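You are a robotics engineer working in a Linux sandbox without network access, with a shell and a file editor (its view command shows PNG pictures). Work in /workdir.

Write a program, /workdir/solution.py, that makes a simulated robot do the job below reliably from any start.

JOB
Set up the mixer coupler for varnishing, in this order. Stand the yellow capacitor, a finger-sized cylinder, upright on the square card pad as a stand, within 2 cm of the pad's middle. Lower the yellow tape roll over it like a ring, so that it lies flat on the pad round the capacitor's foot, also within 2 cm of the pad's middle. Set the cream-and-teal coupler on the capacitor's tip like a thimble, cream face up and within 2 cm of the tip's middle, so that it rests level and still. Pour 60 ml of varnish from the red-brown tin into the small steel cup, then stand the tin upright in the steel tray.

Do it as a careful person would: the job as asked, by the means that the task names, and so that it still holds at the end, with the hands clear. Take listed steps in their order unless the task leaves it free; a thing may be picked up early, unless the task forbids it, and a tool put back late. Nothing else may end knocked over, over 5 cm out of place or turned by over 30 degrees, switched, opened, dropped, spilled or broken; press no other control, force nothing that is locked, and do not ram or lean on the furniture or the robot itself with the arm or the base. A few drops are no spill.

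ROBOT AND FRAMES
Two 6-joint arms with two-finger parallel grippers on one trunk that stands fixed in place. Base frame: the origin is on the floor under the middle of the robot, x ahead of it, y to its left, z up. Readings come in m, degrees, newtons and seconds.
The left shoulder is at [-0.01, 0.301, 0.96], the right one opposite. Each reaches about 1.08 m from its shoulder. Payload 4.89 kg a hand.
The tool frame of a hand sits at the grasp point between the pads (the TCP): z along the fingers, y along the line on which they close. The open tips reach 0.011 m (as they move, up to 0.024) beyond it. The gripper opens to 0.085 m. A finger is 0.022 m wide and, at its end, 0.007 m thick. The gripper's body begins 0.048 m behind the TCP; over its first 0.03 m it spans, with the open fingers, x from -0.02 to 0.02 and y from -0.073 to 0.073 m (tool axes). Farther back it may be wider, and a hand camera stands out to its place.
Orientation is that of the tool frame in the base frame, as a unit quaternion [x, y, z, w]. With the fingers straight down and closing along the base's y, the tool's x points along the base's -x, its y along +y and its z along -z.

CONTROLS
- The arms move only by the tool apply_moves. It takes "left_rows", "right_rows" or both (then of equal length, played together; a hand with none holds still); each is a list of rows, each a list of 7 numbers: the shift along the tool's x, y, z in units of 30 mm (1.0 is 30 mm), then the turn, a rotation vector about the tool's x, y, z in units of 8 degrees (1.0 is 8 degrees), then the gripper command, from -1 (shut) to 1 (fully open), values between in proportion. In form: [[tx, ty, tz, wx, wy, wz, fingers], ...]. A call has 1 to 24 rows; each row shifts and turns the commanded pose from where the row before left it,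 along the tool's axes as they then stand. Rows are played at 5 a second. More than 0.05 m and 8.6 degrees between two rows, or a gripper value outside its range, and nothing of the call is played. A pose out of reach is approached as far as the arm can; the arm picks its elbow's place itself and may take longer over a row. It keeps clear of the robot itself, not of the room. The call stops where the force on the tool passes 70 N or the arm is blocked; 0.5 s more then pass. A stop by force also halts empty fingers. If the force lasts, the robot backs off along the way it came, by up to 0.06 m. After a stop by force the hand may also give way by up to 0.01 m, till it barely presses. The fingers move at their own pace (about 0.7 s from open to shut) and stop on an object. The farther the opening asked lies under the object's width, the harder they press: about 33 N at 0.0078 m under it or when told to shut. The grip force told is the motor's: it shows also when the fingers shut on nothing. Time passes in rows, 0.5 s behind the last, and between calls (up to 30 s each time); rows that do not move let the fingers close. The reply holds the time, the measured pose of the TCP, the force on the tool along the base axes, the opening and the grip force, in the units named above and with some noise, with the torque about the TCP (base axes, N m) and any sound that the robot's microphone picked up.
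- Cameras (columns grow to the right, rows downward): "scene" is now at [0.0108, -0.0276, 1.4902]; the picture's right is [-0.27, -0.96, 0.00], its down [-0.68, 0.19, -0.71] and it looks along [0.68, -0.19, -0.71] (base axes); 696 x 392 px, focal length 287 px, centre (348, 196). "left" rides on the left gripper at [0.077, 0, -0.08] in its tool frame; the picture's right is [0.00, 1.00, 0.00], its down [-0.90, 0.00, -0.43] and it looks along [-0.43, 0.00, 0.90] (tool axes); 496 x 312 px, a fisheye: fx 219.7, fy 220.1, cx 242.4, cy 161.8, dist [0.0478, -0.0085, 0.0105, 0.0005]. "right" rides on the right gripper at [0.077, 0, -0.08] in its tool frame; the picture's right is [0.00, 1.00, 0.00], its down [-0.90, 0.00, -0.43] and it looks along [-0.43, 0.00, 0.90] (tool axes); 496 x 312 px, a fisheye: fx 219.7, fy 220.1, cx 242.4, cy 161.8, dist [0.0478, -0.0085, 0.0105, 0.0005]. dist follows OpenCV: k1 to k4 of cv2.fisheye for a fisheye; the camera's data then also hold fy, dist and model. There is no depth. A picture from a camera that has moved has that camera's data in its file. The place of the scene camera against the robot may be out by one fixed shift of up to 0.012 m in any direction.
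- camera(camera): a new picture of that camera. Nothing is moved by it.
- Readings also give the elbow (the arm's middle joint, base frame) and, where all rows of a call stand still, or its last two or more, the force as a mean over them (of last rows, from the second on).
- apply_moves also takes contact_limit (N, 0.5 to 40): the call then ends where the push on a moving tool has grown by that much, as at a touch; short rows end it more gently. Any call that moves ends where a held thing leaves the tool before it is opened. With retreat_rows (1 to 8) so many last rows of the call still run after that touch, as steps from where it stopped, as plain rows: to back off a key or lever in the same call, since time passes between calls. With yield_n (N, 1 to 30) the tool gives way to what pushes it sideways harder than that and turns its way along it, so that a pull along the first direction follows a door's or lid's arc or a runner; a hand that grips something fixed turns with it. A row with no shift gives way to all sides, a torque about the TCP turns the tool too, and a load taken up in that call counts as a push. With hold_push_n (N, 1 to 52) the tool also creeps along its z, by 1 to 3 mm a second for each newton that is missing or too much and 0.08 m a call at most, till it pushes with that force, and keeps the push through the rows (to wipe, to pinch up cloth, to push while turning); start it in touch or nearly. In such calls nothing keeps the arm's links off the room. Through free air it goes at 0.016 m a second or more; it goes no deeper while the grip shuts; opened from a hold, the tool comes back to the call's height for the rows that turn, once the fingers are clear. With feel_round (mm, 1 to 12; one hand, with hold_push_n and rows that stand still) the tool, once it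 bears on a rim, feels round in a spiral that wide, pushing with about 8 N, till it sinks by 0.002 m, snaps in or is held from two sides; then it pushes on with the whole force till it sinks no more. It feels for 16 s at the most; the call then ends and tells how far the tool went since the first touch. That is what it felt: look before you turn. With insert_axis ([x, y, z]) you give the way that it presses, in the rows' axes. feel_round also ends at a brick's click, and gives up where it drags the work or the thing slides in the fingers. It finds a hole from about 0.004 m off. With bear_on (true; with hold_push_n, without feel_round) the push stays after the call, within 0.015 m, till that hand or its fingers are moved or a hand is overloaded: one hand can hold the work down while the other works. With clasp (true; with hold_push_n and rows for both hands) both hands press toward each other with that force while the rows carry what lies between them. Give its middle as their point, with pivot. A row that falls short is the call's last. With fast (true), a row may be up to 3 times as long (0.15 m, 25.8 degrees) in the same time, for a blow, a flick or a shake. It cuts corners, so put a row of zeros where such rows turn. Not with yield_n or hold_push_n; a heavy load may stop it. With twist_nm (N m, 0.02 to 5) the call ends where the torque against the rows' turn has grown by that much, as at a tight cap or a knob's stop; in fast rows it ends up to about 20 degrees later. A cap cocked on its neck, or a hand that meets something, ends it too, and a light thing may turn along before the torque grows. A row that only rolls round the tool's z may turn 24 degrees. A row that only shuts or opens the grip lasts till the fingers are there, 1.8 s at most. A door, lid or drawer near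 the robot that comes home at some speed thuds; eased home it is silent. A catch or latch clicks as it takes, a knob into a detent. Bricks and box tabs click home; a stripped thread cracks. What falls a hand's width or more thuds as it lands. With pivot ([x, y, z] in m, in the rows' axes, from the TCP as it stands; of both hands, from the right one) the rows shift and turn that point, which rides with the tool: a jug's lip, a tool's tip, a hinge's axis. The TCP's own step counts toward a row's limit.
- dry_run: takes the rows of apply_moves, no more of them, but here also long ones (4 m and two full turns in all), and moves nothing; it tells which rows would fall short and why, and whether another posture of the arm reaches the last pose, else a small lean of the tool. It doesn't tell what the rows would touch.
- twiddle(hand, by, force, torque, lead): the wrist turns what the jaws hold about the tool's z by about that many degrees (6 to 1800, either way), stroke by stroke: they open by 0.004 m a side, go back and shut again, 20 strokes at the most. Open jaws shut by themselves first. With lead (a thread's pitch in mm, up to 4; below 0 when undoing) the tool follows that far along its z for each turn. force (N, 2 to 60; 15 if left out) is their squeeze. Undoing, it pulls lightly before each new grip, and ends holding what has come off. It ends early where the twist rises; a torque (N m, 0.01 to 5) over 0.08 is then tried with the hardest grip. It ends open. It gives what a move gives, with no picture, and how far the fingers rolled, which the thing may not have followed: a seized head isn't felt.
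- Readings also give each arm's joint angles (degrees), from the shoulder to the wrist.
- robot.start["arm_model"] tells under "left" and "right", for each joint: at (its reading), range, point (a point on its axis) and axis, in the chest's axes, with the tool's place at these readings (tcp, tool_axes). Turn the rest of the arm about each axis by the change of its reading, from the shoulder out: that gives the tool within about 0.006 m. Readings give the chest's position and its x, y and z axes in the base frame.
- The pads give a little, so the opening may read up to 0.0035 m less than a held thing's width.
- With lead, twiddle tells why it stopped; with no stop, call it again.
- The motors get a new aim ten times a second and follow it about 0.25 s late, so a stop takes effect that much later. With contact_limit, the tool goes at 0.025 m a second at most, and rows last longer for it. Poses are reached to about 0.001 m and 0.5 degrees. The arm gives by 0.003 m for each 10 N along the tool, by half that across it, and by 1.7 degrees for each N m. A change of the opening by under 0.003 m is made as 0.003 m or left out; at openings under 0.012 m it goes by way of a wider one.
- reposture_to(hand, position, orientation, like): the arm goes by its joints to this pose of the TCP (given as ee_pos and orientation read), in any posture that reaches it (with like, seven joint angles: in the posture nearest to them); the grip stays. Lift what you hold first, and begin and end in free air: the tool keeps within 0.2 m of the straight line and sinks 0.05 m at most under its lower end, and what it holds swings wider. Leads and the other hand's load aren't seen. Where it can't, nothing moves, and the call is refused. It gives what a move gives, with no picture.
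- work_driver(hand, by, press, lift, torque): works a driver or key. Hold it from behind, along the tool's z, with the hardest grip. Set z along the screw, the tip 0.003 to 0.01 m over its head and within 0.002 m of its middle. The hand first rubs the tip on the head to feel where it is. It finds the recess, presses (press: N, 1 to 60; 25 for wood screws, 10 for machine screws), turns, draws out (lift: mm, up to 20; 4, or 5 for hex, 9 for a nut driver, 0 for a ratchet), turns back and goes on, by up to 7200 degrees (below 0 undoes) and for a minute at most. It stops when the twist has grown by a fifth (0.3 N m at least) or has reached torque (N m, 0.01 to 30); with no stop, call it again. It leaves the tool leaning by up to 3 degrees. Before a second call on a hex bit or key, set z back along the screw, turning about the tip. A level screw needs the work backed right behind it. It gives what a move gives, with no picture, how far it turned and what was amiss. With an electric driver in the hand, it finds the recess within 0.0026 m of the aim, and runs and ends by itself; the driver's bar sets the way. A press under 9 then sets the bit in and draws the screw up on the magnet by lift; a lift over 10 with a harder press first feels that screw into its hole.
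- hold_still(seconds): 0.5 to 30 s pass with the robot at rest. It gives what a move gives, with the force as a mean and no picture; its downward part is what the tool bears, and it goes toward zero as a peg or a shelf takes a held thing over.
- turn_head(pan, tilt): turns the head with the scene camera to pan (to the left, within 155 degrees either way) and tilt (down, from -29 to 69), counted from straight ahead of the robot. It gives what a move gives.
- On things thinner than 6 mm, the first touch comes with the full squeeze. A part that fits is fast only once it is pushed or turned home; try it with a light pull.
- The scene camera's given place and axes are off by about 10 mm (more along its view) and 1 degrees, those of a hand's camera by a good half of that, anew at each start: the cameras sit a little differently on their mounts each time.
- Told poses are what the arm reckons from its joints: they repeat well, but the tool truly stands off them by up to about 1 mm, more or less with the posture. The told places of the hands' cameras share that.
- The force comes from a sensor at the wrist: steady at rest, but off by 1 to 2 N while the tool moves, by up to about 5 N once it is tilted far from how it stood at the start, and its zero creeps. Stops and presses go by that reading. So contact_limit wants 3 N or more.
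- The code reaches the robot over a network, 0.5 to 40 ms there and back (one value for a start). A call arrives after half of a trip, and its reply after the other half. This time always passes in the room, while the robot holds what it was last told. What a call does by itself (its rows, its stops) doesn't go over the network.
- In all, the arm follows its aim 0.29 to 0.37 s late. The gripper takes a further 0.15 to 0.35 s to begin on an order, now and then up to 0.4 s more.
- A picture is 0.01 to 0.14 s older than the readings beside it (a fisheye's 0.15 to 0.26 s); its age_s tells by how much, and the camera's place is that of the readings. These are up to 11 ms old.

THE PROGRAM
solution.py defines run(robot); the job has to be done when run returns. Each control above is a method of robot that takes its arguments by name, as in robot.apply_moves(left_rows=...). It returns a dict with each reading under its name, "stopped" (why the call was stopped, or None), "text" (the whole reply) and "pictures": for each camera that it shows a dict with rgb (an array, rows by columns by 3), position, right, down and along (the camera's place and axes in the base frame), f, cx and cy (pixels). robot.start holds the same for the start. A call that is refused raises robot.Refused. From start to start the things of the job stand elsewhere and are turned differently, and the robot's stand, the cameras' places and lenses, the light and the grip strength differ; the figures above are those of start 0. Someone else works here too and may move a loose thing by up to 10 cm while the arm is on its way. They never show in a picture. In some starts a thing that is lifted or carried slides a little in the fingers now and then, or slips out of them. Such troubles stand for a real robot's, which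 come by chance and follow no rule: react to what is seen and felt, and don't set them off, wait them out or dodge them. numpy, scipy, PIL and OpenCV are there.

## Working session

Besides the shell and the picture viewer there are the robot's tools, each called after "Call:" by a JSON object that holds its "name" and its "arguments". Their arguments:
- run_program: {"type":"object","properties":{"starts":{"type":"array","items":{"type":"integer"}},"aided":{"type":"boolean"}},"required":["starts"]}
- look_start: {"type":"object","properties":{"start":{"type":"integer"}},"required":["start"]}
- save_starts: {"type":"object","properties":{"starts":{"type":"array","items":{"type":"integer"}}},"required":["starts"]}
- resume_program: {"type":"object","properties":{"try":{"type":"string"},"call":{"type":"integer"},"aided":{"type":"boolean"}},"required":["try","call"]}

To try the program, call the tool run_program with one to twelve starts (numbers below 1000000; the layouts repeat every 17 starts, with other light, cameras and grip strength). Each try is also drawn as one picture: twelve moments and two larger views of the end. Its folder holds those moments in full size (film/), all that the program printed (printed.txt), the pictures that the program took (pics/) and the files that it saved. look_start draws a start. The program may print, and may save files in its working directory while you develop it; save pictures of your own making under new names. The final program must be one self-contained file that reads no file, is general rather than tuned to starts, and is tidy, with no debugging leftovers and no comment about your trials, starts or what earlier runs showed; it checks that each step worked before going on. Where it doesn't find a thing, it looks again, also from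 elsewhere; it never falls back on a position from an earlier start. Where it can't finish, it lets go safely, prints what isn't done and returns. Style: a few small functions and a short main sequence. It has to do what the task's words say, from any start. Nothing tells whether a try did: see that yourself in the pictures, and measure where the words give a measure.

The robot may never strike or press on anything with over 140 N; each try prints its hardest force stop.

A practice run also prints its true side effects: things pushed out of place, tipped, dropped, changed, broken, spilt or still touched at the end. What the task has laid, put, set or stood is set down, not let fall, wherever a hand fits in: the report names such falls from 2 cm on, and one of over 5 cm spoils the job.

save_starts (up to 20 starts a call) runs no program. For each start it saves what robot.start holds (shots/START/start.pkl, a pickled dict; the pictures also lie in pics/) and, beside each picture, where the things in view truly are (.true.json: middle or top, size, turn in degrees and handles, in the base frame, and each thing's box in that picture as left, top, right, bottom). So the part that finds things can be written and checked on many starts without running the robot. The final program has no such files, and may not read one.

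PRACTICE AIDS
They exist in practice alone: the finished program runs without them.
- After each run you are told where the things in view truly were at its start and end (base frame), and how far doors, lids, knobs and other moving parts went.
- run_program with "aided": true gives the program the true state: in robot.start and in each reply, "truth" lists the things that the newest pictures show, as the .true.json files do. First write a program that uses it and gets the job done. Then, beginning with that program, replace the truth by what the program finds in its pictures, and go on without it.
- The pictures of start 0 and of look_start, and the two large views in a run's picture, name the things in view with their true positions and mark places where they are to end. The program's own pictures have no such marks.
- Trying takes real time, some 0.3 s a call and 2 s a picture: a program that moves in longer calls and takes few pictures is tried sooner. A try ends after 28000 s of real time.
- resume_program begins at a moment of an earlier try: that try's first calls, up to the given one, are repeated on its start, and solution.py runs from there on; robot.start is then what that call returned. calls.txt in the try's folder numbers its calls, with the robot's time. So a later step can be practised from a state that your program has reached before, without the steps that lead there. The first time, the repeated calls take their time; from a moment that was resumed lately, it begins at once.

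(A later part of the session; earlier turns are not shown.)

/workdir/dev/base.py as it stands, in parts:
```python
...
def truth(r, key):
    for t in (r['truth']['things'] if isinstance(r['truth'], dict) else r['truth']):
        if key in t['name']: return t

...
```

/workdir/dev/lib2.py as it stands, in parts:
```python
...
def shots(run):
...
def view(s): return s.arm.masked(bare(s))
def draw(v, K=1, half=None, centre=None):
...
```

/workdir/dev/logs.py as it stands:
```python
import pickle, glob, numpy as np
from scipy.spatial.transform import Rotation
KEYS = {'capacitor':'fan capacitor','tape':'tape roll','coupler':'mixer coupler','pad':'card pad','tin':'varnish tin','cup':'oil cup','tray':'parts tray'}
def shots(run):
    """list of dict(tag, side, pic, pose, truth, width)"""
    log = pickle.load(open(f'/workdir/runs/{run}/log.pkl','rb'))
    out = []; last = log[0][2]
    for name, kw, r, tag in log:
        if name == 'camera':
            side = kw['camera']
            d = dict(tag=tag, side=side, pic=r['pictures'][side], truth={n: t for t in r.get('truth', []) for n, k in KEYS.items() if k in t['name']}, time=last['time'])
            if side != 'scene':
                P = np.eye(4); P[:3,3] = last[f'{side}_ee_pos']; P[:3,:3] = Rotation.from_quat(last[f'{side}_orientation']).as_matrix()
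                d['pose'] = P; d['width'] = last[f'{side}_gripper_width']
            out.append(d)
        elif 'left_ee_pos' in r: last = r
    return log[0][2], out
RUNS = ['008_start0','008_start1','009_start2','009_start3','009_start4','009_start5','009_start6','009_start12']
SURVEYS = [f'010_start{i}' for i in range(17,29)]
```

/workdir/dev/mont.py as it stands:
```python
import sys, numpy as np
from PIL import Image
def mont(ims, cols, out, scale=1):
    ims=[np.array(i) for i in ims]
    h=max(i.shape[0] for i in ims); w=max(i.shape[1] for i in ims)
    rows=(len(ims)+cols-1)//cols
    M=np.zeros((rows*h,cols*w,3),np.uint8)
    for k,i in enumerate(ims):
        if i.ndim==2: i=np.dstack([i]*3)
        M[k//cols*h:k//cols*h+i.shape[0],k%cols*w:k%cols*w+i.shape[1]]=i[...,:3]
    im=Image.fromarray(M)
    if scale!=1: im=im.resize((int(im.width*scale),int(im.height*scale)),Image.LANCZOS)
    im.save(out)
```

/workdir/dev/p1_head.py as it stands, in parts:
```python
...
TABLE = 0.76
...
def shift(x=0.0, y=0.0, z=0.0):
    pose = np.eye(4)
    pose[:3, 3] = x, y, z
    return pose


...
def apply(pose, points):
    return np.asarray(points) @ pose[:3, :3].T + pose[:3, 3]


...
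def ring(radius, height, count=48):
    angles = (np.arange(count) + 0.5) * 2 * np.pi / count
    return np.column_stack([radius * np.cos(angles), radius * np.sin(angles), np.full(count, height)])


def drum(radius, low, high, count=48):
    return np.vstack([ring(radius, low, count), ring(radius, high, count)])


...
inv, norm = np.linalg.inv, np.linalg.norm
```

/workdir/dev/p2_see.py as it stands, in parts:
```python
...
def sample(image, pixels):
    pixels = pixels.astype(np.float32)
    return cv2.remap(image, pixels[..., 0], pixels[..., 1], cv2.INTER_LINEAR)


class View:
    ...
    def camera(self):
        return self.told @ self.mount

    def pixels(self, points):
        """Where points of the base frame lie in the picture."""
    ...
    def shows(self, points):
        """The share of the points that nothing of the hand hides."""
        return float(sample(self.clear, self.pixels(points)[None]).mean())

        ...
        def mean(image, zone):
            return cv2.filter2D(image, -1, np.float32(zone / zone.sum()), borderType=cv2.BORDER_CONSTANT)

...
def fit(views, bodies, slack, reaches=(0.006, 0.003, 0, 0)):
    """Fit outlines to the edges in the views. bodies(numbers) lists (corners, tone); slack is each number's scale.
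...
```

View /tmp/m.png

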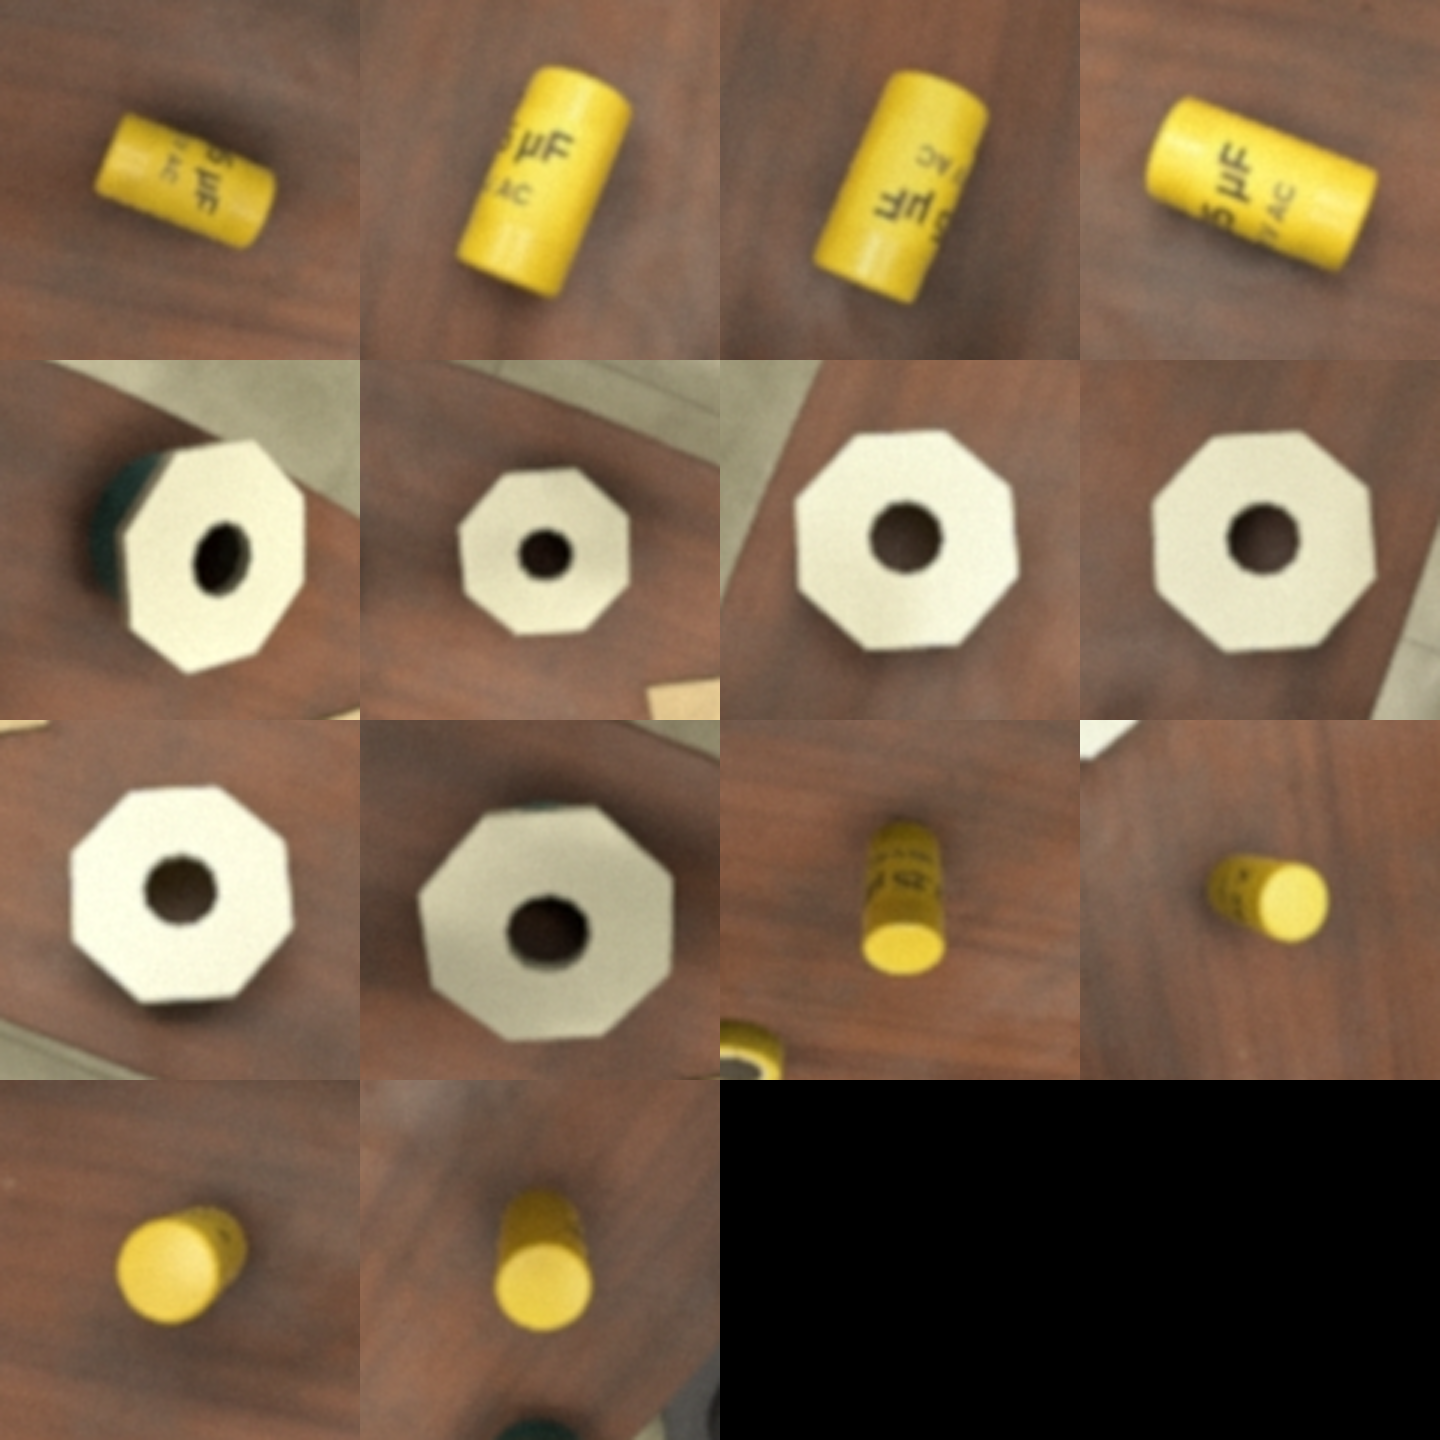

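```bash
cd /workdir/dev; cat > t_v.py <<'E'
from lib2 import *
S=shots('016_start32'); V=[]
for i,s in S.items():
    if i>100 and s.side=='right' and len(V)<10:
        v=view(s); c=np.array(s.truth['coupler']['centre'])
        if v.shows(c+ring(.03,0))>.95 and norm(v.camera[:2,3]-c[:2])<.22: V.append(v); t=s.truth['coupler']
print(len(V),t)
for v in V:
    l=np.log(v.picture['rgb'].astype(np.float32)+6); r,g,b=l.transpose(2,0,1)
    wood=(abs(r-g-.34)<.16)&(abs(g-b-.21)<.19)&(g>3.7); l=l-np.median(l[wood],axis=0)
    p=sample(l,v.pixels(ring(.01,.013)+t['centre'])[None])[0].mean(0); print('top r-g %.2f g-b %.2f g %.2f'%(p[0]-p[1],p[1]-p[2],p[1]), end=' ')
    d=v.camera[:3,3]-t['centre']; d[2]=0; d/=norm(d)
    p=sample(l,v.pixels(np.array([t['centre']+d*.0185+[0,0,.003]]))[None])[0].mean(0); print('side r-g %.2f g-b %.2f g %.2f'%(p[0]-p[1],p[1]-p[2],p[1]))
base=shift(*t['centre'][:2],TABLE)
n,sh=fit(V,lambda n:[(apply(base@shift(n[0],n[1]),drum(.0185+n[2],.005+n[4],.026+n[3])),'grey')],[.01,.01,.005,.003,.005]); print(np.round(n*1000,1),sh)
mont([draw(v,4,40) for v in V[:8]],4,'/tmp/m.png')
E
python t_v.py
```

```text
10 {'name': 'mixer coupler', 'centre': [0.8, -0.222, 0.773], 'size': [0.052, 0.052, 0.026], 'yaw': -88.0, 'tilt': 180, 'foot_top_z': [0.76, 0.786]}
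top r-g -0.68 g-b -0.16 g 0.70 side r-g -0.69 g-b -0.11 g 0.17
top r-g -0.71 g-b -0.15 g 0.70 side r-g -0.75 g-b -0.09 g 0.02
top r-g -0.67 g-b -0.16 g 0.72 side r-g -0.61 g-b -0.13 g 0.42
top r-g -0.69 g-b -0.16 g 0.70 side r-g -0.71 g-b -0.10 g 0.12
top r-g -0.70 g-b -0.16 g 0.70 side r-g -0.74 g-b -0.10 g 0.02
top r-g -0.67 g-b -0.17 g 0.72 side r-g -0.60 g-b -0.12 g 0.32
top r-g -0.70 g-b -0.15 g 0.71 side r-g -0.68 g-b -0.10 g 0.18
top r-g -0.70 g-b -0.15 g 0.69 side r-g -0.78 g-b -0.11 g -0.04
top r-g -0.67 g-b -0.16 g 0.72 side r-g -0.64 g-b -0.11 g 0.32
top r-g -0.70 g-b -0.16 g 0.71 side r-g -0.71 g-b -0.10 g 0.11
[ 1.8 -2.4  2.5 -3.  -0.4] 1.0
```

```bash
cd /workdir/dev; cat > t_v.py <<'E'
import pickle, numpy as np
for run in ('016_start40','016_start31'):
    log=pickle.load(open(f'/workdir/runs/{run}/log.pkl','rb')); T={}
    for e in log:
        for t in e[2].get('truth',[]): T.setdefault((t['name'],round(t['centre'][1],1)),t)
    L=[t for t in T.values() if t['centre'][2]>.755 and t['centre'][0]<1.06 and 'size' in t]
    print(run, '; '.join(f"{t['name'][-16:]} {t['centre'][0]:.2f},{t['centre'][1]:.2f} h{(t['foot_top_z'][1]-.76)*1000:.0f} s{max(t['size'][:2])*1000:.0f}" for t in sorted(L,key=lambda t:t['centre'][0]) if not any(k in t['name'] for k in ('capacitor','tape roll','coupler','card pad','varnish','oil cup','parts tray'))))
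E
python t_v.py
```

```text
016_start40 test probe 0.82,-0.17 h7 s8; wire clipping 0.88,-0.50 h1 s15; rging cable plug 0.92,0.11 h57 s28; sleeving offcut 0.92,-0.19 h2 s9; screw packet 0.93,0.25 h15 s90; -stripped stator 0.93,-0.29 h25 s126; marker cap 0.94,-0.40 h13 s12; wire clipping 0.94,-0.15 h1 s13; paint brush 0.97,0.55 h17 s220; sound bar 0.97,-0.00 h50 s375; blue pipe stand 0.99,-0.48 h95 s136; m rewound stator 0.99,-0.48 h145 s128; rotor shell 0.99,-0.48 h145 s166; mobile phone 1.00,0.09 h59 s152
016_start31 test probe 0.92,-0.17 h7 s8; wire clipping 0.98,-0.50 h1 s15; rging cable plug 1.02,0.11 h57 s28; sleeving offcut 1.02,-0.19 h2 s9; screw packet 1.02,0.25 h15 s90; -stripped stator 1.03,-0.29 h25 s126; marker cap 1.04,-0.40 h13 s12; wire clipping 1.04,-0.15 h1 s13
```

```bash
cd /workdir/dev; ls -la; cat build.sh; cat p1_head.py p2_see.py
```

```text
total 300
drwxr-xr-x 2 agent agent  4096 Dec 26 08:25 .
drwxr-xr-x 8 agent agent  4096 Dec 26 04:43 ..
-rw-r--r-- 1 agent agent 10293 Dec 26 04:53 aided1.py
-rw-r--r-- 1 agent agent  2338 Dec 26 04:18 base.py
-rw-r--r-- 1 agent agent   141 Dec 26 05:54 build.sh
-rw-r--r-- 1 agent agent  1357 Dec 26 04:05 cam.py
-rw-r--r-- 1 agent agent  1486 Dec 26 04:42 colours.py
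-rw-r--r-- 1 agent agent  1066 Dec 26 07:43 dry.py
-rw-r--r-- 1 agent agent  1278 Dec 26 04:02 e1.py
-rw-r--r-- 1 agent agent  1837 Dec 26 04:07 e2.py
-rw-r--r-- 1 agent agent  2321 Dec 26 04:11 e3.py
-rw-r--r-- 1 agent agent   724 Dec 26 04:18 e4.py
-rw-r--r-- 1 agent agent  1636 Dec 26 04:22 e5.py
-rw-r--r-- 1 agent agent   588 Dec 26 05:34 e6.py
-rw-r--r-- 1 agent agent  2088 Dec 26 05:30 lib.py
-rw-r--r-- 1 agent agent  2151 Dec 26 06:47 lib2.py
-rw-r--r-- 1 agent agent  1168 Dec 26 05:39 logs.py
-rw-r--r-- 1 agent agent   543 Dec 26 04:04 mont.py
-rw-r--r-- 1 agent agent  2380 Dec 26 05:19 mounts.pkl
-rw-r--r-- 1 agent agent 11709 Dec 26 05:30 old_p2_see.py
-rw-r--r-- 1 agent agent  2161 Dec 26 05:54 p1_head.py
-rw-r--r-- 1 agent agent 16557 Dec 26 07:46 p2_see.py
-rw-r--r-- 1 agent agent  7848 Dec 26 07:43 p3_arm.py
-rw-r--r-- 1 agent agent 18698 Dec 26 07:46 p4_job.py
-rw-r--r-- 1 agent agent  4156 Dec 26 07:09 rec.py
-rw-r--r-- 1 agent agent   795 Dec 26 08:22 slipx.py
-rw-r--r-- 1 agent agent   656 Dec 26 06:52 spill.py
-rw-r--r-- 1 agent agent   749 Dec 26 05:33 t_c2.py
-rw-r--r-- 1 agent agent  2050 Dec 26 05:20 t_cal.py
-rw-r--r-- 1 agent agent  1847 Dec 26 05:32 t_cand.py
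-rw-r--r-- 1 agent agent   750 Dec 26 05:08 t_col.py
-rw-r--r-- 1 agent agent   595 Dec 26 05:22 t_cup.py
-rw-r--r-- 1 agent agent   809 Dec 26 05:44 t_false.py
-rw-r--r-- 1 agent agent   790 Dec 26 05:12 t_fit.py
-rw-r--r-- 1 agent agent   662 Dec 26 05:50 t_gauge.py
-rw-r--r-- 1 agent agent   876 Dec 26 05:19 t_hand.py
-rw-r--r-- 1 agent agent  1705 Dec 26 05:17 t_loc.py
-rw-r--r-- 1 agent agent   908 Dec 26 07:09 t_locate.py
-rw-r--r-- 1 agent agent   200 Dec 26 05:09 t_mask.py
-rw-r--r-- 1 agent agent  1711 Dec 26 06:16 t_plan.py
-rw-r--r-- 1 agent agent  2651 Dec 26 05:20 t_pool.py
-rw-r--r-- 1 agent agent  2247 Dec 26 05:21 t_pool2.py
-rw-r--r-- 1 agent agent  1466 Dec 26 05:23 t_pool3.py
-rw-r--r-- 1 agent agent   668 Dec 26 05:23 t_pool4.py
-rw-r--r-- 1 agent agent  1836 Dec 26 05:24 t_pool5.py
-rw-r--r-- 1 agent agent   753 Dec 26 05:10 t_search.py
-rw-r--r-- 1 agent agent   488 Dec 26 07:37 t_seat.py
-rw-r--r-- 1 agent agent   380 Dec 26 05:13 t_shape.py
-rw-r--r-- 1 agent agent   596 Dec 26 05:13 t_shape2.py
-rw-r--r-- 1 agent agent   915 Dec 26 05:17 t_shape3.py
-rw-r--r-- 1 agent agent   341 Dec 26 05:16 t_shape4.py
-rw-r--r-- 1 agent agent   933 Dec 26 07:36 t_short.py
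-rw-r--r-- 1 agent agent   955 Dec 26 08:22 t_slide.py
-rw-r--r-- 1 agent agent   799 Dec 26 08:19 t_slip.py
-rw-r--r-- 1 agent agent  1011 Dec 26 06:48 t_tin.py
-rw-r--r-- 1 agent agent  2165 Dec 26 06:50 t_tin2.py
-rw-r--r-- 1 agent agent  3157 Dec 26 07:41 t_tin3.py
-rw-r--r-- 1 agent agent  1852 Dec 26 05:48 t_track.py
-rw-r--r-- 1 agent agent  1674 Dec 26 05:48 t_track2.py
-rw-r--r-- 1 agent agent   661 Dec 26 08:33 t_v.py
-rw-r--r-- 1 agent agent   910 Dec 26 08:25 tipx.py
cd /workdir/dev; cat p1_head.py p2_see.py p3_arm.py p4_job.py $@ > ../solution.py; python -m py_compile ../solution.py; wc -l ../solution.py
"""Stack capacitor, tape roll and coupler on the card pad, pour 60 ml of varnish, put the tin in the tray.

Poses are 4 x 4 matrices in the base frame, lengths are in metres and angles in degrees. A thing's own
frame has its origin in the middle of its foot and z along its axis.
"""
from dataclasses import dataclass

import cv2
import numpy as np
from scipy.optimize import least_squares
from scipy.spatial.transform import Rotation

TABLE = 0.76
CARRY = TABLE + 0.15  # the tool's height on its way from one place to the next
OPEN = 0.085
DOSE = 60
UP = np.array([0.0, 0.0, 1.0])


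class Trouble(Exception):
    """A step did not work out."""


# ---------------------------------------------------------------- geometry

def shift(x=0.0, y=0.0, z=0.0):
    pose = np.eye(4)
    pose[:3, 3] = x, y, z
    return pose


def turn(x=0.0, y=0.0, z=0.0):
    """The pose turned by a rotation vector."""
    pose = np.eye(4)
    pose[:3, :3] = Rotation.from_rotvec([x, y, z], degrees=True).as_matrix()
    return pose


def nudged(pose, numbers):
    """A pose shifted and turned in its own frame."""
    return pose @ shift(*numbers[:3]) @ turn(*numbers[3:6])


def rotvec(pose):
    return Rotation.from_matrix(pose[:3, :3]).as_rotvec(degrees=True)


def apply(pose, points):
    return np.asarray(points) @ pose[:3, :3].T + pose[:3, 3]


def bearing(vector):
    return np.degrees(np.arctan2(vector[1], vector[0]))


def tilt_of(pose):
    return np.degrees(np.arccos(np.clip(pose[2, 2], -1, 1)))


def ring(radius, height, count=48):
    angles = (np.arange(count) + 0.5) * 2 * np.pi / count
    return np.column_stack([radius * np.cos(angles), radius * np.sin(angles), np.full(count, height)])


def drum(radius, low, high, count=48):
    return np.vstack([ring(radius, low, count), ring(radius, high, count)])


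def oblong(length, width, height):
    return np.array([[1, 1, 0], [-1, 1, 0], [-1, -1, 0], [1, -1, 0]]) * [length / 2, width / 2, 0] + height * UP


def leaning(lean):
    """The tool pointing down and, by lean, toward +x, with its camera on the upper side."""
    return turn(y=-lean) @ turn(x=180)


inv, norm = np.linalg.inv, np.linalg.norm


# ---------------------------------------------------------------- the things

@dataclass
class Kind:
    """What a thing looks like and how it is held."""
    half: tuple         # radius, or half length and half width
    height: float
    turns: range        # turns about its axis from which to try its outline
    zones: list         # (share of its height, from and to counted outward from its edge, colour, least share)
    edges: list         # (corners of a convex part, the tone that is high inside it)
    hold: tuple = None  # the grip point's height on the thing and its z in the tool frame

    def outside(self, points):
        """How far points in the thing's frame lie outside its edge, seen from above."""
        if len(self.half) == 1:
            return norm(points[..., :2], axis=-1) - self.half[0]
        return (abs(points[..., :2]) - self.half).max(-1)

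    def parts(self, pose):
        return [(apply(pose, corners), tone) for corners, tone in self.edges]


KINDS = {
    "coupler": Kind((0.024,), 0.026, range(0, 45, 15),
                    [(1, -1, -0.019, "dim", 0.7), (1, -0.012, -0.002, "cream", 1), (1, 0.005, 0.013, "dim", 1)],
                    [(drum(0.0268, 0.023, 0.026, 8), "light"), (ring(0.0086, 0.026), "dark")], (0.023, 0.009)),
    "pad": Kind((0.041, 0.04), 0.003, range(0, 360, 15),
                [(1, -0.012, -0.003, "card", 1), (1, 0.004, 0.012, "wood", 1)],
                [(np.array([[-40, 41, 3], [42, 39.5, 3], [43, -33.5, 3], [-46.5, -38, 3]]) / 1000, "light")]),
    "tray": Kind((0.08, 0.11), 0.035, range(-5, 6, 10), [(1, -1, -0.005, "steel", 1), (1, 0.008, 0.025, "warm", 0.7)],
                 [(oblong(0.16, 0.22, 0.035), "grey shade")]),
    "tape": Kind((0.026,), 0.018, range(1),
                 [(1, -1, -0.012, "plain", 1), (1, -0.007, -0.001, "sunny", 0.8), (0.5, -0.007, 0, "yellow", 0.4),
                  (1, 0.004, 0.012, "dim", 1)],
                 [(drum(0.0261, 0, 0.018), "yellow"), (ring(0.0173, 0.018), "dark")], (0.0125, 0.015)),
    "capacitor": Kind((0.0133,), 0.052, range(1),
                      [(1, -1, -0.003, "sunny", 1), (0.5, -1, -0.003, "yellow", 1), (0, -1, -0.003, "yellow", 0.9),
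                       (0, 0.003, 0.012, "plain", 0.8)], [(drum(0.0133, 0, 0.0515), "yellow")], (0.036, 0.008)),
    "tin": Kind((0.0415,), 0.065, range(1),
                [(1, -1, -0.005, "yellow", 0.25), (1, -0.012, -0.002, "steel", 0.35), (1, -0.012, -0.002, "lining", 1),
                 (1, 0.004, 0.012, "warm", 1)], [(drum(0.0427, 0.06, 0.065), "grey glint shade")], (0.043, 0.0)),
    "cup": Kind((0.031,), 0.045, range(1),
                [(1, -1, -0.003, "lining", 1), (1, -0.009, -0.002, "cool", 0.8), (1, 0.005, 0.014, "warm", 0.9),
                 (0, 0.008, 0.02, "wood", 0.6)],
                [(ring(0.031, 0.045), "grey glint shade")]),
}
BORE, FLOOR = 0.0405, 0.0025  # the tin's inner radius and the height of its floor
SECTION = 5620  # the millilitres that it takes per metre of depth


# ---------------------------------------------------------------- seeing

def ramp(values, low, high):
    return np.clip((values - low) / (high - low), 0, 1)


def sample(image, pixels):
    pixels = pixels.astype(np.float32)
    return cv2.remap(image, pixels[..., 0], pixels[..., 1], cv2.INTER_LINEAR)


class View:
    """A hand camera's picture, its colours measured against the wood of the bench."""

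    def __init__(self, picture, mount):
        self.picture, self.mount, self.calibrated = picture, mount, not np.array_equal(mount, np.eye(4))
        self.told = shift(*picture["position"])
        self.told[:3, :3] = np.column_stack([picture["right"], picture["down"], picture["along"]])
        logs = np.log(cv2.GaussianBlur(picture["rgb"].astype(np.float32), (0, 0), 0.6) + 6)
        r, g, b = logs.transpose(2, 0, 1)
        wood = (abs(r - g - 0.34) < 0.16) & (abs(g - b - 0.21) < 0.19) & (g > 3.7)
        r, g, b = (logs - np.median(logs[wood if wood.any() else g > 0], axis=0)).transpose(2, 0, 1)
        light = (np.exp(g) + np.exp(b)) / 2
        self.tones = {"yellow": np.exp(g) - 0.7 * np.exp(b), "light": light, "dark": -light, "wet": g - b,
                      "grey": 1.5 * (g - r), "blue": 1.3 * (b - (r + g) / 2), "glint": np.log(light) / 2, "shade": -np.log(light) / 2}
        warm, bright = ramp(r - g, -0.2, -0.12), ramp(g, 0.3, 0.55)
        yellow = ramp(g - b, 0.15, 0.28) * ramp(r - g, 0.1, 0)
        steel = (1 - warm) * ramp(g - b, 0.05, -0.03)
        self.colours = {"yellow": yellow, "plain": 1 - yellow, "dim": 1 - bright, "steel": steel, "warm": warm,
                        "cream": ramp(r - g, -0.17, -0.23) * bright * (1 - yellow), "lining": np.maximum(1 - warm, yellow), "cool": 1 - warm,
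                        "card": ramp(r - g, -0.07, -0.15) * bright * (1 - yellow) * ramp(g - b, -0.06, 0),
                        "wood": warm * (1 - bright) * (1 - yellow), "sunny": np.maximum(yellow, bright)}
        rows, columns = np.indices(g.shape)
        self.clear = np.float32((np.hypot(columns - picture["cx"], rows - picture["cy"]) < 240) & (rows < len(g) - 10))

    @property
    def camera(self):
        return self.told @ self.mount

    def pixels(self, points):
        """Where points of the base frame lie in the picture."""
        x, y, z = np.moveaxis(apply(inv(self.camera), points), -1, 0)
        off = np.hypot(x, y) + 1e-9
        angle = np.arctan2(off, z)
        bend = angle * np.polyval([*self.picture["dist"][::-1], 1], angle ** 2) / off
        return np.stack([self.picture["cx"] + self.picture["f"] * x * bend,
                         self.picture["cy"] + self.picture["fy"] * y * bend], -1)

    def shows(self, points):
        """The share of the points that nothing of the hand hides."""
        return float(sample(self.clear, self.pixels(points)[None]).mean())

    def share(self, colour, points):
        return float(sample(self.colours[colour], self.pixels(points)[None]).mean())

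    def outline(self, corners, count=64):
        """Evenly spaced points round a convex body as the camera sees it, each as a blend of its corners."""
        seen = apply(inv(self.camera), corners)
        order = cv2.convexHull(np.float32(seen[:, :2] / np.maximum(seen[:, 2:], 1e-3)), returnPoints=False).ravel()
        order = np.append(order, order[0])
        rays = seen[order] / norm(seen[order], axis=1)[:, None]
        way = np.append(0, np.cumsum(norm(np.diff(rays, axis=0), axis=1)))
        stops = (np.arange(count) + 0.5) / count * way[-1]
        return np.column_stack([np.interp(stops, way, order == corner) for corner in range(len(corners))])

    def hide(self, corners):
        cv2.fillPoly(self.clear, [np.int32(self.pixels(self.outline(corners) @ corners).round())], 0)

    def edges(self, corners, tones, reach):
        """Look across a body's outline for its edge: (blends of corners, normals, pixels found, contrasts)."""
        blends = self.outline(corners)
        pixels = self.pixels(blends @ corners)
        scale = self.picture["f"] / norm(corners.mean(0) - self.camera[:3, 3])
        reach = max(2.0, max(reach, 0.0012) * scale)
        along = np.roll(pixels, -1, 0) - np.roll(pixels, 1, 0)
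        normals = along[:, ::-1] * [1, -1] / (norm(along, axis=1)[:, None] + 1e-9)
        steps = np.arange(-reach - 2, reach + 2.1, 0.25)
        lines = pixels[:, None] + steps[:, None] * normals[:, None]
        profiles = np.array([cv2.GaussianBlur(sample(self.tones[tone], lines), (7, 3), 0) for tone in tones.split()])
        drops, steps = (profiles[..., :-12] - profiles[..., 12:]).max(0), steps[7:-7]
        before, drop, after = drops[:, :-2], drops[:, 1:-1], drops[:, 2:]
        peaks = np.maximum(drop, 0) * (drop >= before) * (drop > after)
        best = np.arange(len(pixels)), (peaks * np.exp(-0.5 * (steps / reach) ** 2)).argmax(1)
        fine = np.clip((after - before)[best] / (2 * (2 * drop - before - after)[best] + 1e-9), -1, 1)
        found = pixels + (steps[best[1]] + 0.25 * fine)[:, None] * normals
        shown = sample(self.clear, pixels[None])[0] > 0.5
        return blends[shown], normals[shown] / max(1.0, 0.0008 * scale), found[shown], peaks[best][shown]

    def likeness(self, kind, grid, yaws):
        """For each turn and each place of a grid: how much it looks like the kind, and how well it is seen (0..1)."""
        def mean(image, zone):
            return cv2.filter2D(image, -1, np.float32(zone / zone.sum()), borderType=cv2.BORDER_CONSTANT)

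        cell = norm(grid[1, 0] - grid[0, 0])
        cells = int((norm(kind.half) + 0.025) / cell)
        near = np.dstack([*(np.indices((2 * cells + 1,) * 2) - cells) * cell, np.zeros((2 * cells + 1,) * 2)])
        outsides = [kind.outside(apply(turn(z=-yaw), near)) for yaw in yaws]
        layers = {share: self.pixels(grid + share * kind.height * UP) for share in {zone[0] for zone in kind.zones}}
        likes = 1
        for share, low, high, colour, least in kind.zones:
            clear, coloured = [sample(image, layers[share]) for image in (self.clear, self.clear * self.colours[colour])]
            zones = [(low <= outside) & (outside <= high) for outside in outsides]
            shares = np.array([mean(coloured, zone) / np.maximum(mean(clear, zone), 0.3) for zone in zones])
            likes = likes * ramp(shares, 0.3 * least, least)
        steepness = ((self.camera[2, 3] - grid[..., 2]) / norm(self.camera[:3, 3] - grid, axis=-1)) ** 4
        return likes, steepness * ramp(mean(sample(self.clear, layers[1]), outsides[0] < 0.01), 0.4, 0.9)


def fit(views, bodies, slack, reaches=(0.006, 0.003, 0, 0)):
    """Fit outlines to the edges in the views. bodies(numbers) lists (corners, tone); slack is each number's scale.

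    Returns the numbers and the share of the outlines along which an edge was found.
    """
    def misses(scaled):
        parts = bodies(scaled * slack)
        return np.concatenate([((view.pixels(blends @ parts[part][0]) - found) * normals).sum(1)
                               for view, part, blends, normals, found, _ in marks])

    scaled, slack = np.zeros(len(slack)), np.array(slack)
    for reach in reaches:
        parts = bodies(scaled * slack)
        marks = [(view, part, *view.edges(*parts[part], reach)) for view in views for part in range(len(parts))]
        trust = ramp(np.concatenate([mark[-1] for mark in marks]), 0.03, 0.15)
        if len(trust) < 24 * len(views):
            return scaled * slack, 0.0
        scaled = least_squares(lambda trial: np.append(misses(trial) * trust, trial), scaled,
                               loss="cauchy", f_scale=0.5 + 250 * reach, xtol=1e-3, ftol=1e-4).x
    return scaled * slack, float(np.mean(trust * (abs(misses(scaled)) < 1)))


def refine(view, name, starts, slack, reaches):
    """The pose, near one of the starts, at which the thing's outline fits best, and how well (0..1)."""
    fits = [(start, *fit([view], lambda numbers: KINDS[name].parts(nudged(start, numbers)), slack, reaches))
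            for start in starts]
    start, numbers, share = max(fits, key=lambda result: result[2])
    return nudged(start, numbers), share


def settle(view, name, starts):
    """Refine the place of a thing that stands at a known height, though the camera may show it too near or too far."""
    kind = KINDS[name]
    slack = (0.01, 0.01, 0.001 if view.calibrated else 0.008, 0, 0, 20 * (len(kind.turns) > 1))
    pose, share = refine(view, name, starts, slack, (0.006, 0.003, 0, 0))
    ray = apply(pose, kind.height * UP) - view.camera[:3, 3]
    return shift(*ray * (starts[0] - pose)[2, 3] / ray[2]) @ pose, share


def locate(views, name, middle, reach, taken=()):
    """Search round a middle for the thing, by its colours and then its outline: (pose, sureness 0..1).

    It is not sought where other things stand; taken lists these as (kind, pose).
    """
    kind = KINDS[name]
    cell, rim = max(0.002, kind.half[0] / 14), norm(kind.half) + 0.025
    xs, ys = [np.arange(-far - rim, far + rim, cell) for far in reach]
    grid = np.stack(np.meshgrid(xs, ys, [0], indexing="ij"), -1)[:, :, 0] + middle
    yaws = range(0, 180, 15) if len(kind.half) > 1 else [0]
    likes, weights = map(np.array, zip(*[view.likeness(kind, grid, yaws) for view in views]))
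    scores = (likes * weights[:, None]).sum(0) / (weights.sum(0) + 0.1 * weights.max() + 1e-3)
    score = np.sqrt(scores.max(0)) * (abs(xs[:, None]) <= reach[0]) * (abs(ys) <= reach[1])
    for other, pose in taken:
        score *= other.outside(apply(inv(pose), grid)) > 0
    best = shift(*middle), 0.0
    for _ in range(10):
        row, column = np.unravel_index(score.argmax(), score.shape)
        if score[row, column] > max(best[1], 0.3):
            start = shift(*grid[row, column]) @ turn(z=yaws[scores[:, row, column].argmax()])
            fits = [settle(views[index], name, [start @ turn(z=yaw) for yaw in kind.turns])
                    for index in np.argsort(-weights[:, row, column])[:2]]
            pose, share = max(fits, key=lambda result: result[1])
            sureness = score[row, column] * np.mean([share for _, share in fits])
            best = max(best, (pose, sureness), key=lambda result: result[1])
        score *= norm(grid - grid[row, column], axis=-1) > kind.half[0] + 0.01
    return best


def true_mount(views, name, poses):
    """How the camera really sits, from views of one thing and where each one saw it: (mount, pose, share)."""
    def seated(numbers):
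        for view in views:
            view.mount = nudged(np.eye(4), numbers)
        return nudged(poses[0], [*numbers[6:9], 0, 0, numbers[9]])

    def misses(scaled):
        middle = apply(seated(scaled * slack), top)
        return np.append([view.pixels(middle) for view in views] - seen, 0.3 * scaled)

    kind = KINDS[name]
    top, spin = kind.height * UP, 20 * (len(kind.turns) > 1)
    seen = np.array([view.pixels(apply(pose, top)) for view, pose in zip(views, poses)])
    slack = np.array([0.007] * 3 + [1] * 3 + [0.02, 0.02, 0, 0])
    rough = least_squares(misses, np.zeros(10), loss="soft_l1").x * slack
    fine, share = fit(views, lambda numbers: kind.parts(seated(rough + numbers)),
                      [0.005] * 3 + [1] * 3 + [0.01, 0.01, 0.002, spin], (0.003, 0, 0))
    pose = seated(rough + fine)
    pose[2, 3] = poses[0][2, 3]
    return views[0].mount, pose, share


# ---------------------------------------------------------------- the varnish
# A level is the height of the varnish's surface over the middle of the tin's floor.

def volume(tin, level):
    """Millilitres below a level in a tilted tin."""
    across = np.linspace(-BORE, BORE, 200)
    depths = (level + across * norm(tin[2, :2])) / tin[2, 2]
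    return SECTION * np.average(np.maximum(depths, 0), weights=np.sqrt(BORE ** 2 - across ** 2))


def brim(tin):
    """The level at which the varnish runs over the lip."""
    return (KINDS["tin"].height - FLOOR) * tin[2, 2] - BORE * norm(tin[2, :2])


def pool(tin, level):
    """Corners of the varnish's surface in a tilted tin."""
    corners, uphill = ring(BORE, 0), tin[2, :2]
    depths = (level - corners[:, :2] @ uphill) / tin[2, 2]
    corners[:, :2] += np.outer(np.minimum(depths, 0), uphill) * tin[2, 2] / (uphill @ uphill + 1e-9)
    corners[:, 2] = np.clip(FLOOR + depths, FLOOR, KINDS["tin"].height)
    return apply(tin, corners)


def dry_floor(tin, level):
    """Corners of the part of a tilted tin's floor that lies above the varnish."""
    corners, uphill = ring(BORE - 0.0018, FLOOR), tin[2, :2]
    corners[:, :2] += np.outer(np.maximum(level - corners[:, :2] @ uphill, 0), uphill) / (uphill @ uphill)
    return apply(tin, corners)


def gauge(view, tin):
    """Look into the tin, which may have tipped in the jaws: its pose, the varnish's level, and the fit's share."""
    def tipped(numbers):
        return tin @ top @ shift(*numbers[:3]) @ turn(y=numbers[3]) @ inv(top), level + numbers[4]

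    def bodies(numbers):
        state = tipped(numbers)
        parts = KINDS["tin"].parts(state[0]) + [(pool(*state), "wet shade")]
        return parts + [(dry_floor(*state), "glint")] if level < -0.67 * lowest else parts

    top, lowest = shift(z=KINDS["tin"].height), -BORE * norm(tin[2, :2])
    level = max(np.arange(lowest + 0.008, brim(tin) + 0.005, 0.001),
                key=lambda trial: np.minimum(view.edges(pool(tin, trial), "wet", 0)[3], 0.3).sum())
    numbers, share = fit([view], bodies, [0.003, 0.001, 0.003, 3, 0.005], (0.003, 0.0015, 0, 0))
    return *tipped(numbers), share
```

```bash
cd /workdir/dev; cat p3_arm.py
```

```text
# ---------------------------------------------------------------- moving

# Balls (x, y, z, radius) in the tool frame that cover the open gripper and its camera.
HAND = np.array([[0, side * y, z, radius] for side in (-1, 1) for y, z, radius in
                 [(0.046, 0.0, 0.012), (0.048, -0.02, 0.014), (0.055, -0.042, 0.02), (0.055, -0.066, 0.022)]]
                + [[0, 0, -0.09, 0.042], [0, 0, -0.14, 0.045], [0, 0, -0.19, 0.045], [0.077, 0, -0.09, 0.035]])


class Arm:
    """One arm with its gripper and camera."""

    def __init__(self, robot, side, reading):
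        self.robot, self.side, self.reading = robot, side, reading
        self.aim, self.grip = self.pose, 1.0
        self.mount, self.calibrated = np.eye(4), False
        self.held = self.seat = self.source = None  # the thing's name, its pose in the tool frame, where it was gripped
        self.level = None  # of the varnish, when it was last seen in the held tin
        model = robot.start["arm_model"][side]
        points, across = np.array(model["point"]), np.array(model["axis"][1])
        self.base = points[0] + robot.start["chest position"]
        self.offset = (points[5] - points[0]) @ across
        self.span = sum(norm(np.cross(points[b] - points[a], across)) for a, b in [(1, 3), (3, 4)])
        self.wrist = norm(np.cross(points[6] - points[5], model["axis"][6]))
        self.length = abs((model["tcp"] - points[5]) @ model["axis"][6])

    def read(self, name):
        return np.array(self.reading[f"{self.side}_{name}"])

    @property
    def pose(self):
        pose = shift(*self.read("ee_pos"))
        pose[:3, :3] = Rotation.from_quat(self.read("orientation")).as_matrix()
        return pose

    def posture(self, pose):
        """At a tool pose: reach to spare, the arm's bearing, the last joint (0..360), the wrist joints' places."""
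        last = pose[:3, 3] - self.length * pose[:3, 2]
        out = last - self.base
        pan = np.arctan2(out[1], out[0]) - np.arcsin(np.clip(self.offset / norm(out[:2]), -1, 1))
        across = np.array([-np.sin(pan), np.cos(pan), 0])
        link = np.cross(pose[:3, 2], across)
        middle = last - self.wrist * link / norm(link)
        first = middle - self.offset * across
        roll = bearing(link @ pose[:3, :2]) % 360
        return self.span - norm(first - self.base), np.degrees(pan), roll, np.array([last, middle, first])

    def heading(self, pose):
        """Bearing of the tool's x, counted so that it does not wrap within the last joint's range."""
        _, pan, roll, _ = self.posture(pose)
        return pan + roll + (bearing(pose[:3, 1]) + 270 - pan - roll) % 360 - 180

    def reaches(self, pose):
        spare, _, roll, _ = self.posture(pose)
        return spare > 0.008 and 12 < roll < 348

    def balls(self, pose, load):
        """Balls (x, y, z, radius) that cover hand, load and wrist at a pose."""
        hand = np.array([*HAND, *load])
        hand[:, :3] = apply(pose, hand[:, :3])
        return np.vstack([hand, np.column_stack([self.posture(pose)[3], [0.06] * 3])])

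    def between(self, start, end):
        """The way between two poses as a function of 0..1; it bends inward where the reach runs out."""
        first, last = self.heading(start), self.heading(end)
        rest = turn(z=-first) @ start
        change = rotvec(inv(rest) @ turn(z=-last) @ end)

        def way(part):
            pose = turn(z=first + part * (last - first)) @ rest @ turn(*part * change)
            pose[:3, 3] = start[:3, 3] + part * (end[:3, 3] - start[:3, 3])
            for _ in range(3 if part < 1 else 0):
                spare, pan, _, _ = self.posture(pose)
                pose[:3, 3] -= max(0.0, 0.004 - spare) * turn(z=pan)[:3, 0]
            return pose
        return way

    def play(self, poses, **limits):
        """Run through the poses, one a row. Returns why the arm stopped early, or None."""
        for first in range(0, len(poses), 24):
            part = [self.aim, *poses[first:first + 24]]
            steps = [inv(a) @ b for a, b in zip(part, part[1:])]
            rows = [[*(step[:3, 3] / 0.03).tolist(), *(rotvec(step) / 8).tolist(), self.grip] for step in steps]
            self.reading, self.aim = self.robot.apply_moves(**{f"{self.side}_rows": rows}, **limits), part[-1]
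            miss = inv(self.aim) @ self.pose
            why = self.reading["stopped"] or (norm(miss[:3, 3]) > 0.01 or norm(rotvec(miss)) > 3) and "it fell short"
            if why or norm(miss[:3, 3]) > 0.002:
                self.aim = self.pose
            if why:
                return why
        return None

    def follow(self, way, step=0.045, twist=8.0):
        """Go along way(0..1) in calls that start and end softly, by at most step and twist a row."""
        marks = [way(part) for part in np.linspace(0, 1, 25)]
        moves = [inv(a) @ b for a, b in zip(marks, marks[1:])]
        rows = 12 * np.pi * max(max(norm(move[:3, 3]) / step, norm(rotvec(move)) / twist) for move in moves)
        calls = int(rows // 24) + 1
        eased = (1 - np.cos(np.linspace(0, np.pi, int(rows / calls) + 2)[1:])) / 2
        for call in range(calls):
            why = self.play([way((call + part) / calls) for part in eased])
            if why:
                raise Trouble(f"the {self.side} arm was stopped: {why}")

    def go(self, pose, **pace):
        self.follow(self.between(self.aim, pose), **pace)

    def rise(self):
        if self.aim[2, 3] < CARRY - 0.005:
            self.go(shift(z=CARRY - self.aim[2, 3]) @ self.aim, step=0.03)

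    def feel(self, pose, step=0.005):
        """Bring the tool to a pose, but stop at a touch. Returns how much of the way was left."""
        move = inv(self.pose) @ pose
        way = self.between(self.aim, shift(*(self.aim - self.pose)[:3, 3]) @ pose)
        parts = np.linspace(0, 1, int(max(norm(move[:3, 3]) / step, norm(rotvec(move)) / 2)) + 2)[1:]
        touched = self.play([way(part) for part in parts], contact_limit=4)
        if self.held and self.empty:
            raise Trouble(f"the {self.held} slipped out")
        return norm((pose - self.pose)[:3, 3]) if touched else 0.0

    def jaws(self, width):
        """Drive the jaws to an opening. Returns the opening at which they stop."""
        self.grip = 2 * width / OPEN - 1
        self.play([self.aim])
        return float(self.read("gripper_width"))

    @property
    def empty(self):
        return self.read("gripper_width") < 1.4 * KINDS[self.held].half[0]

    def wait(self, seconds):
        self.reading = self.robot.hold_still(seconds=seconds)

    def look(self):
        """Take a picture, and note how far a held thing has slid."""
        view = View(self.robot.camera(camera=self.side)["pictures"][self.side], self.mount)
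        if self.held:
            starts = [shift(z=-sag) @ self.pose @ self.seat for sag in (0, 0.004, 0.008)]
            pose, share = refine(view, self.held, starts, (0.003, 0.001, 0.003, 0, 0, 0), (0.003, 0.0015, 0))
            if self.held == "tin":
                pose, level, share = gauge(view, pose)
                self.level = level if share > 0.5 else None
            if share > 0.5:
                self.seat = inv(self.pose) @ pose
        return view

    def masked(self, view):
        """The view with the fingers and what they hold left out."""
        opening = self.read("gripper_width")
        tip = 0.024 - 0.15 * opening
        finger = [(opening / 2, tip), (opening / 2 + 0.009, tip), (0.4 * opening, -0.06), (0.05 + 0.3 * opening, -0.06)]
        for side in (-1, 1):
            view.hide(apply(self.pose, [[x, side * y, z] for x in (-0.014, 0.014) for y, z in finger]))
        if self.held:
            kind = KINDS[self.held]
            view.hide(apply(self.pose @ self.seat, drum(kind.half[0] + 0.003, 0, kind.height)))
        return view
```

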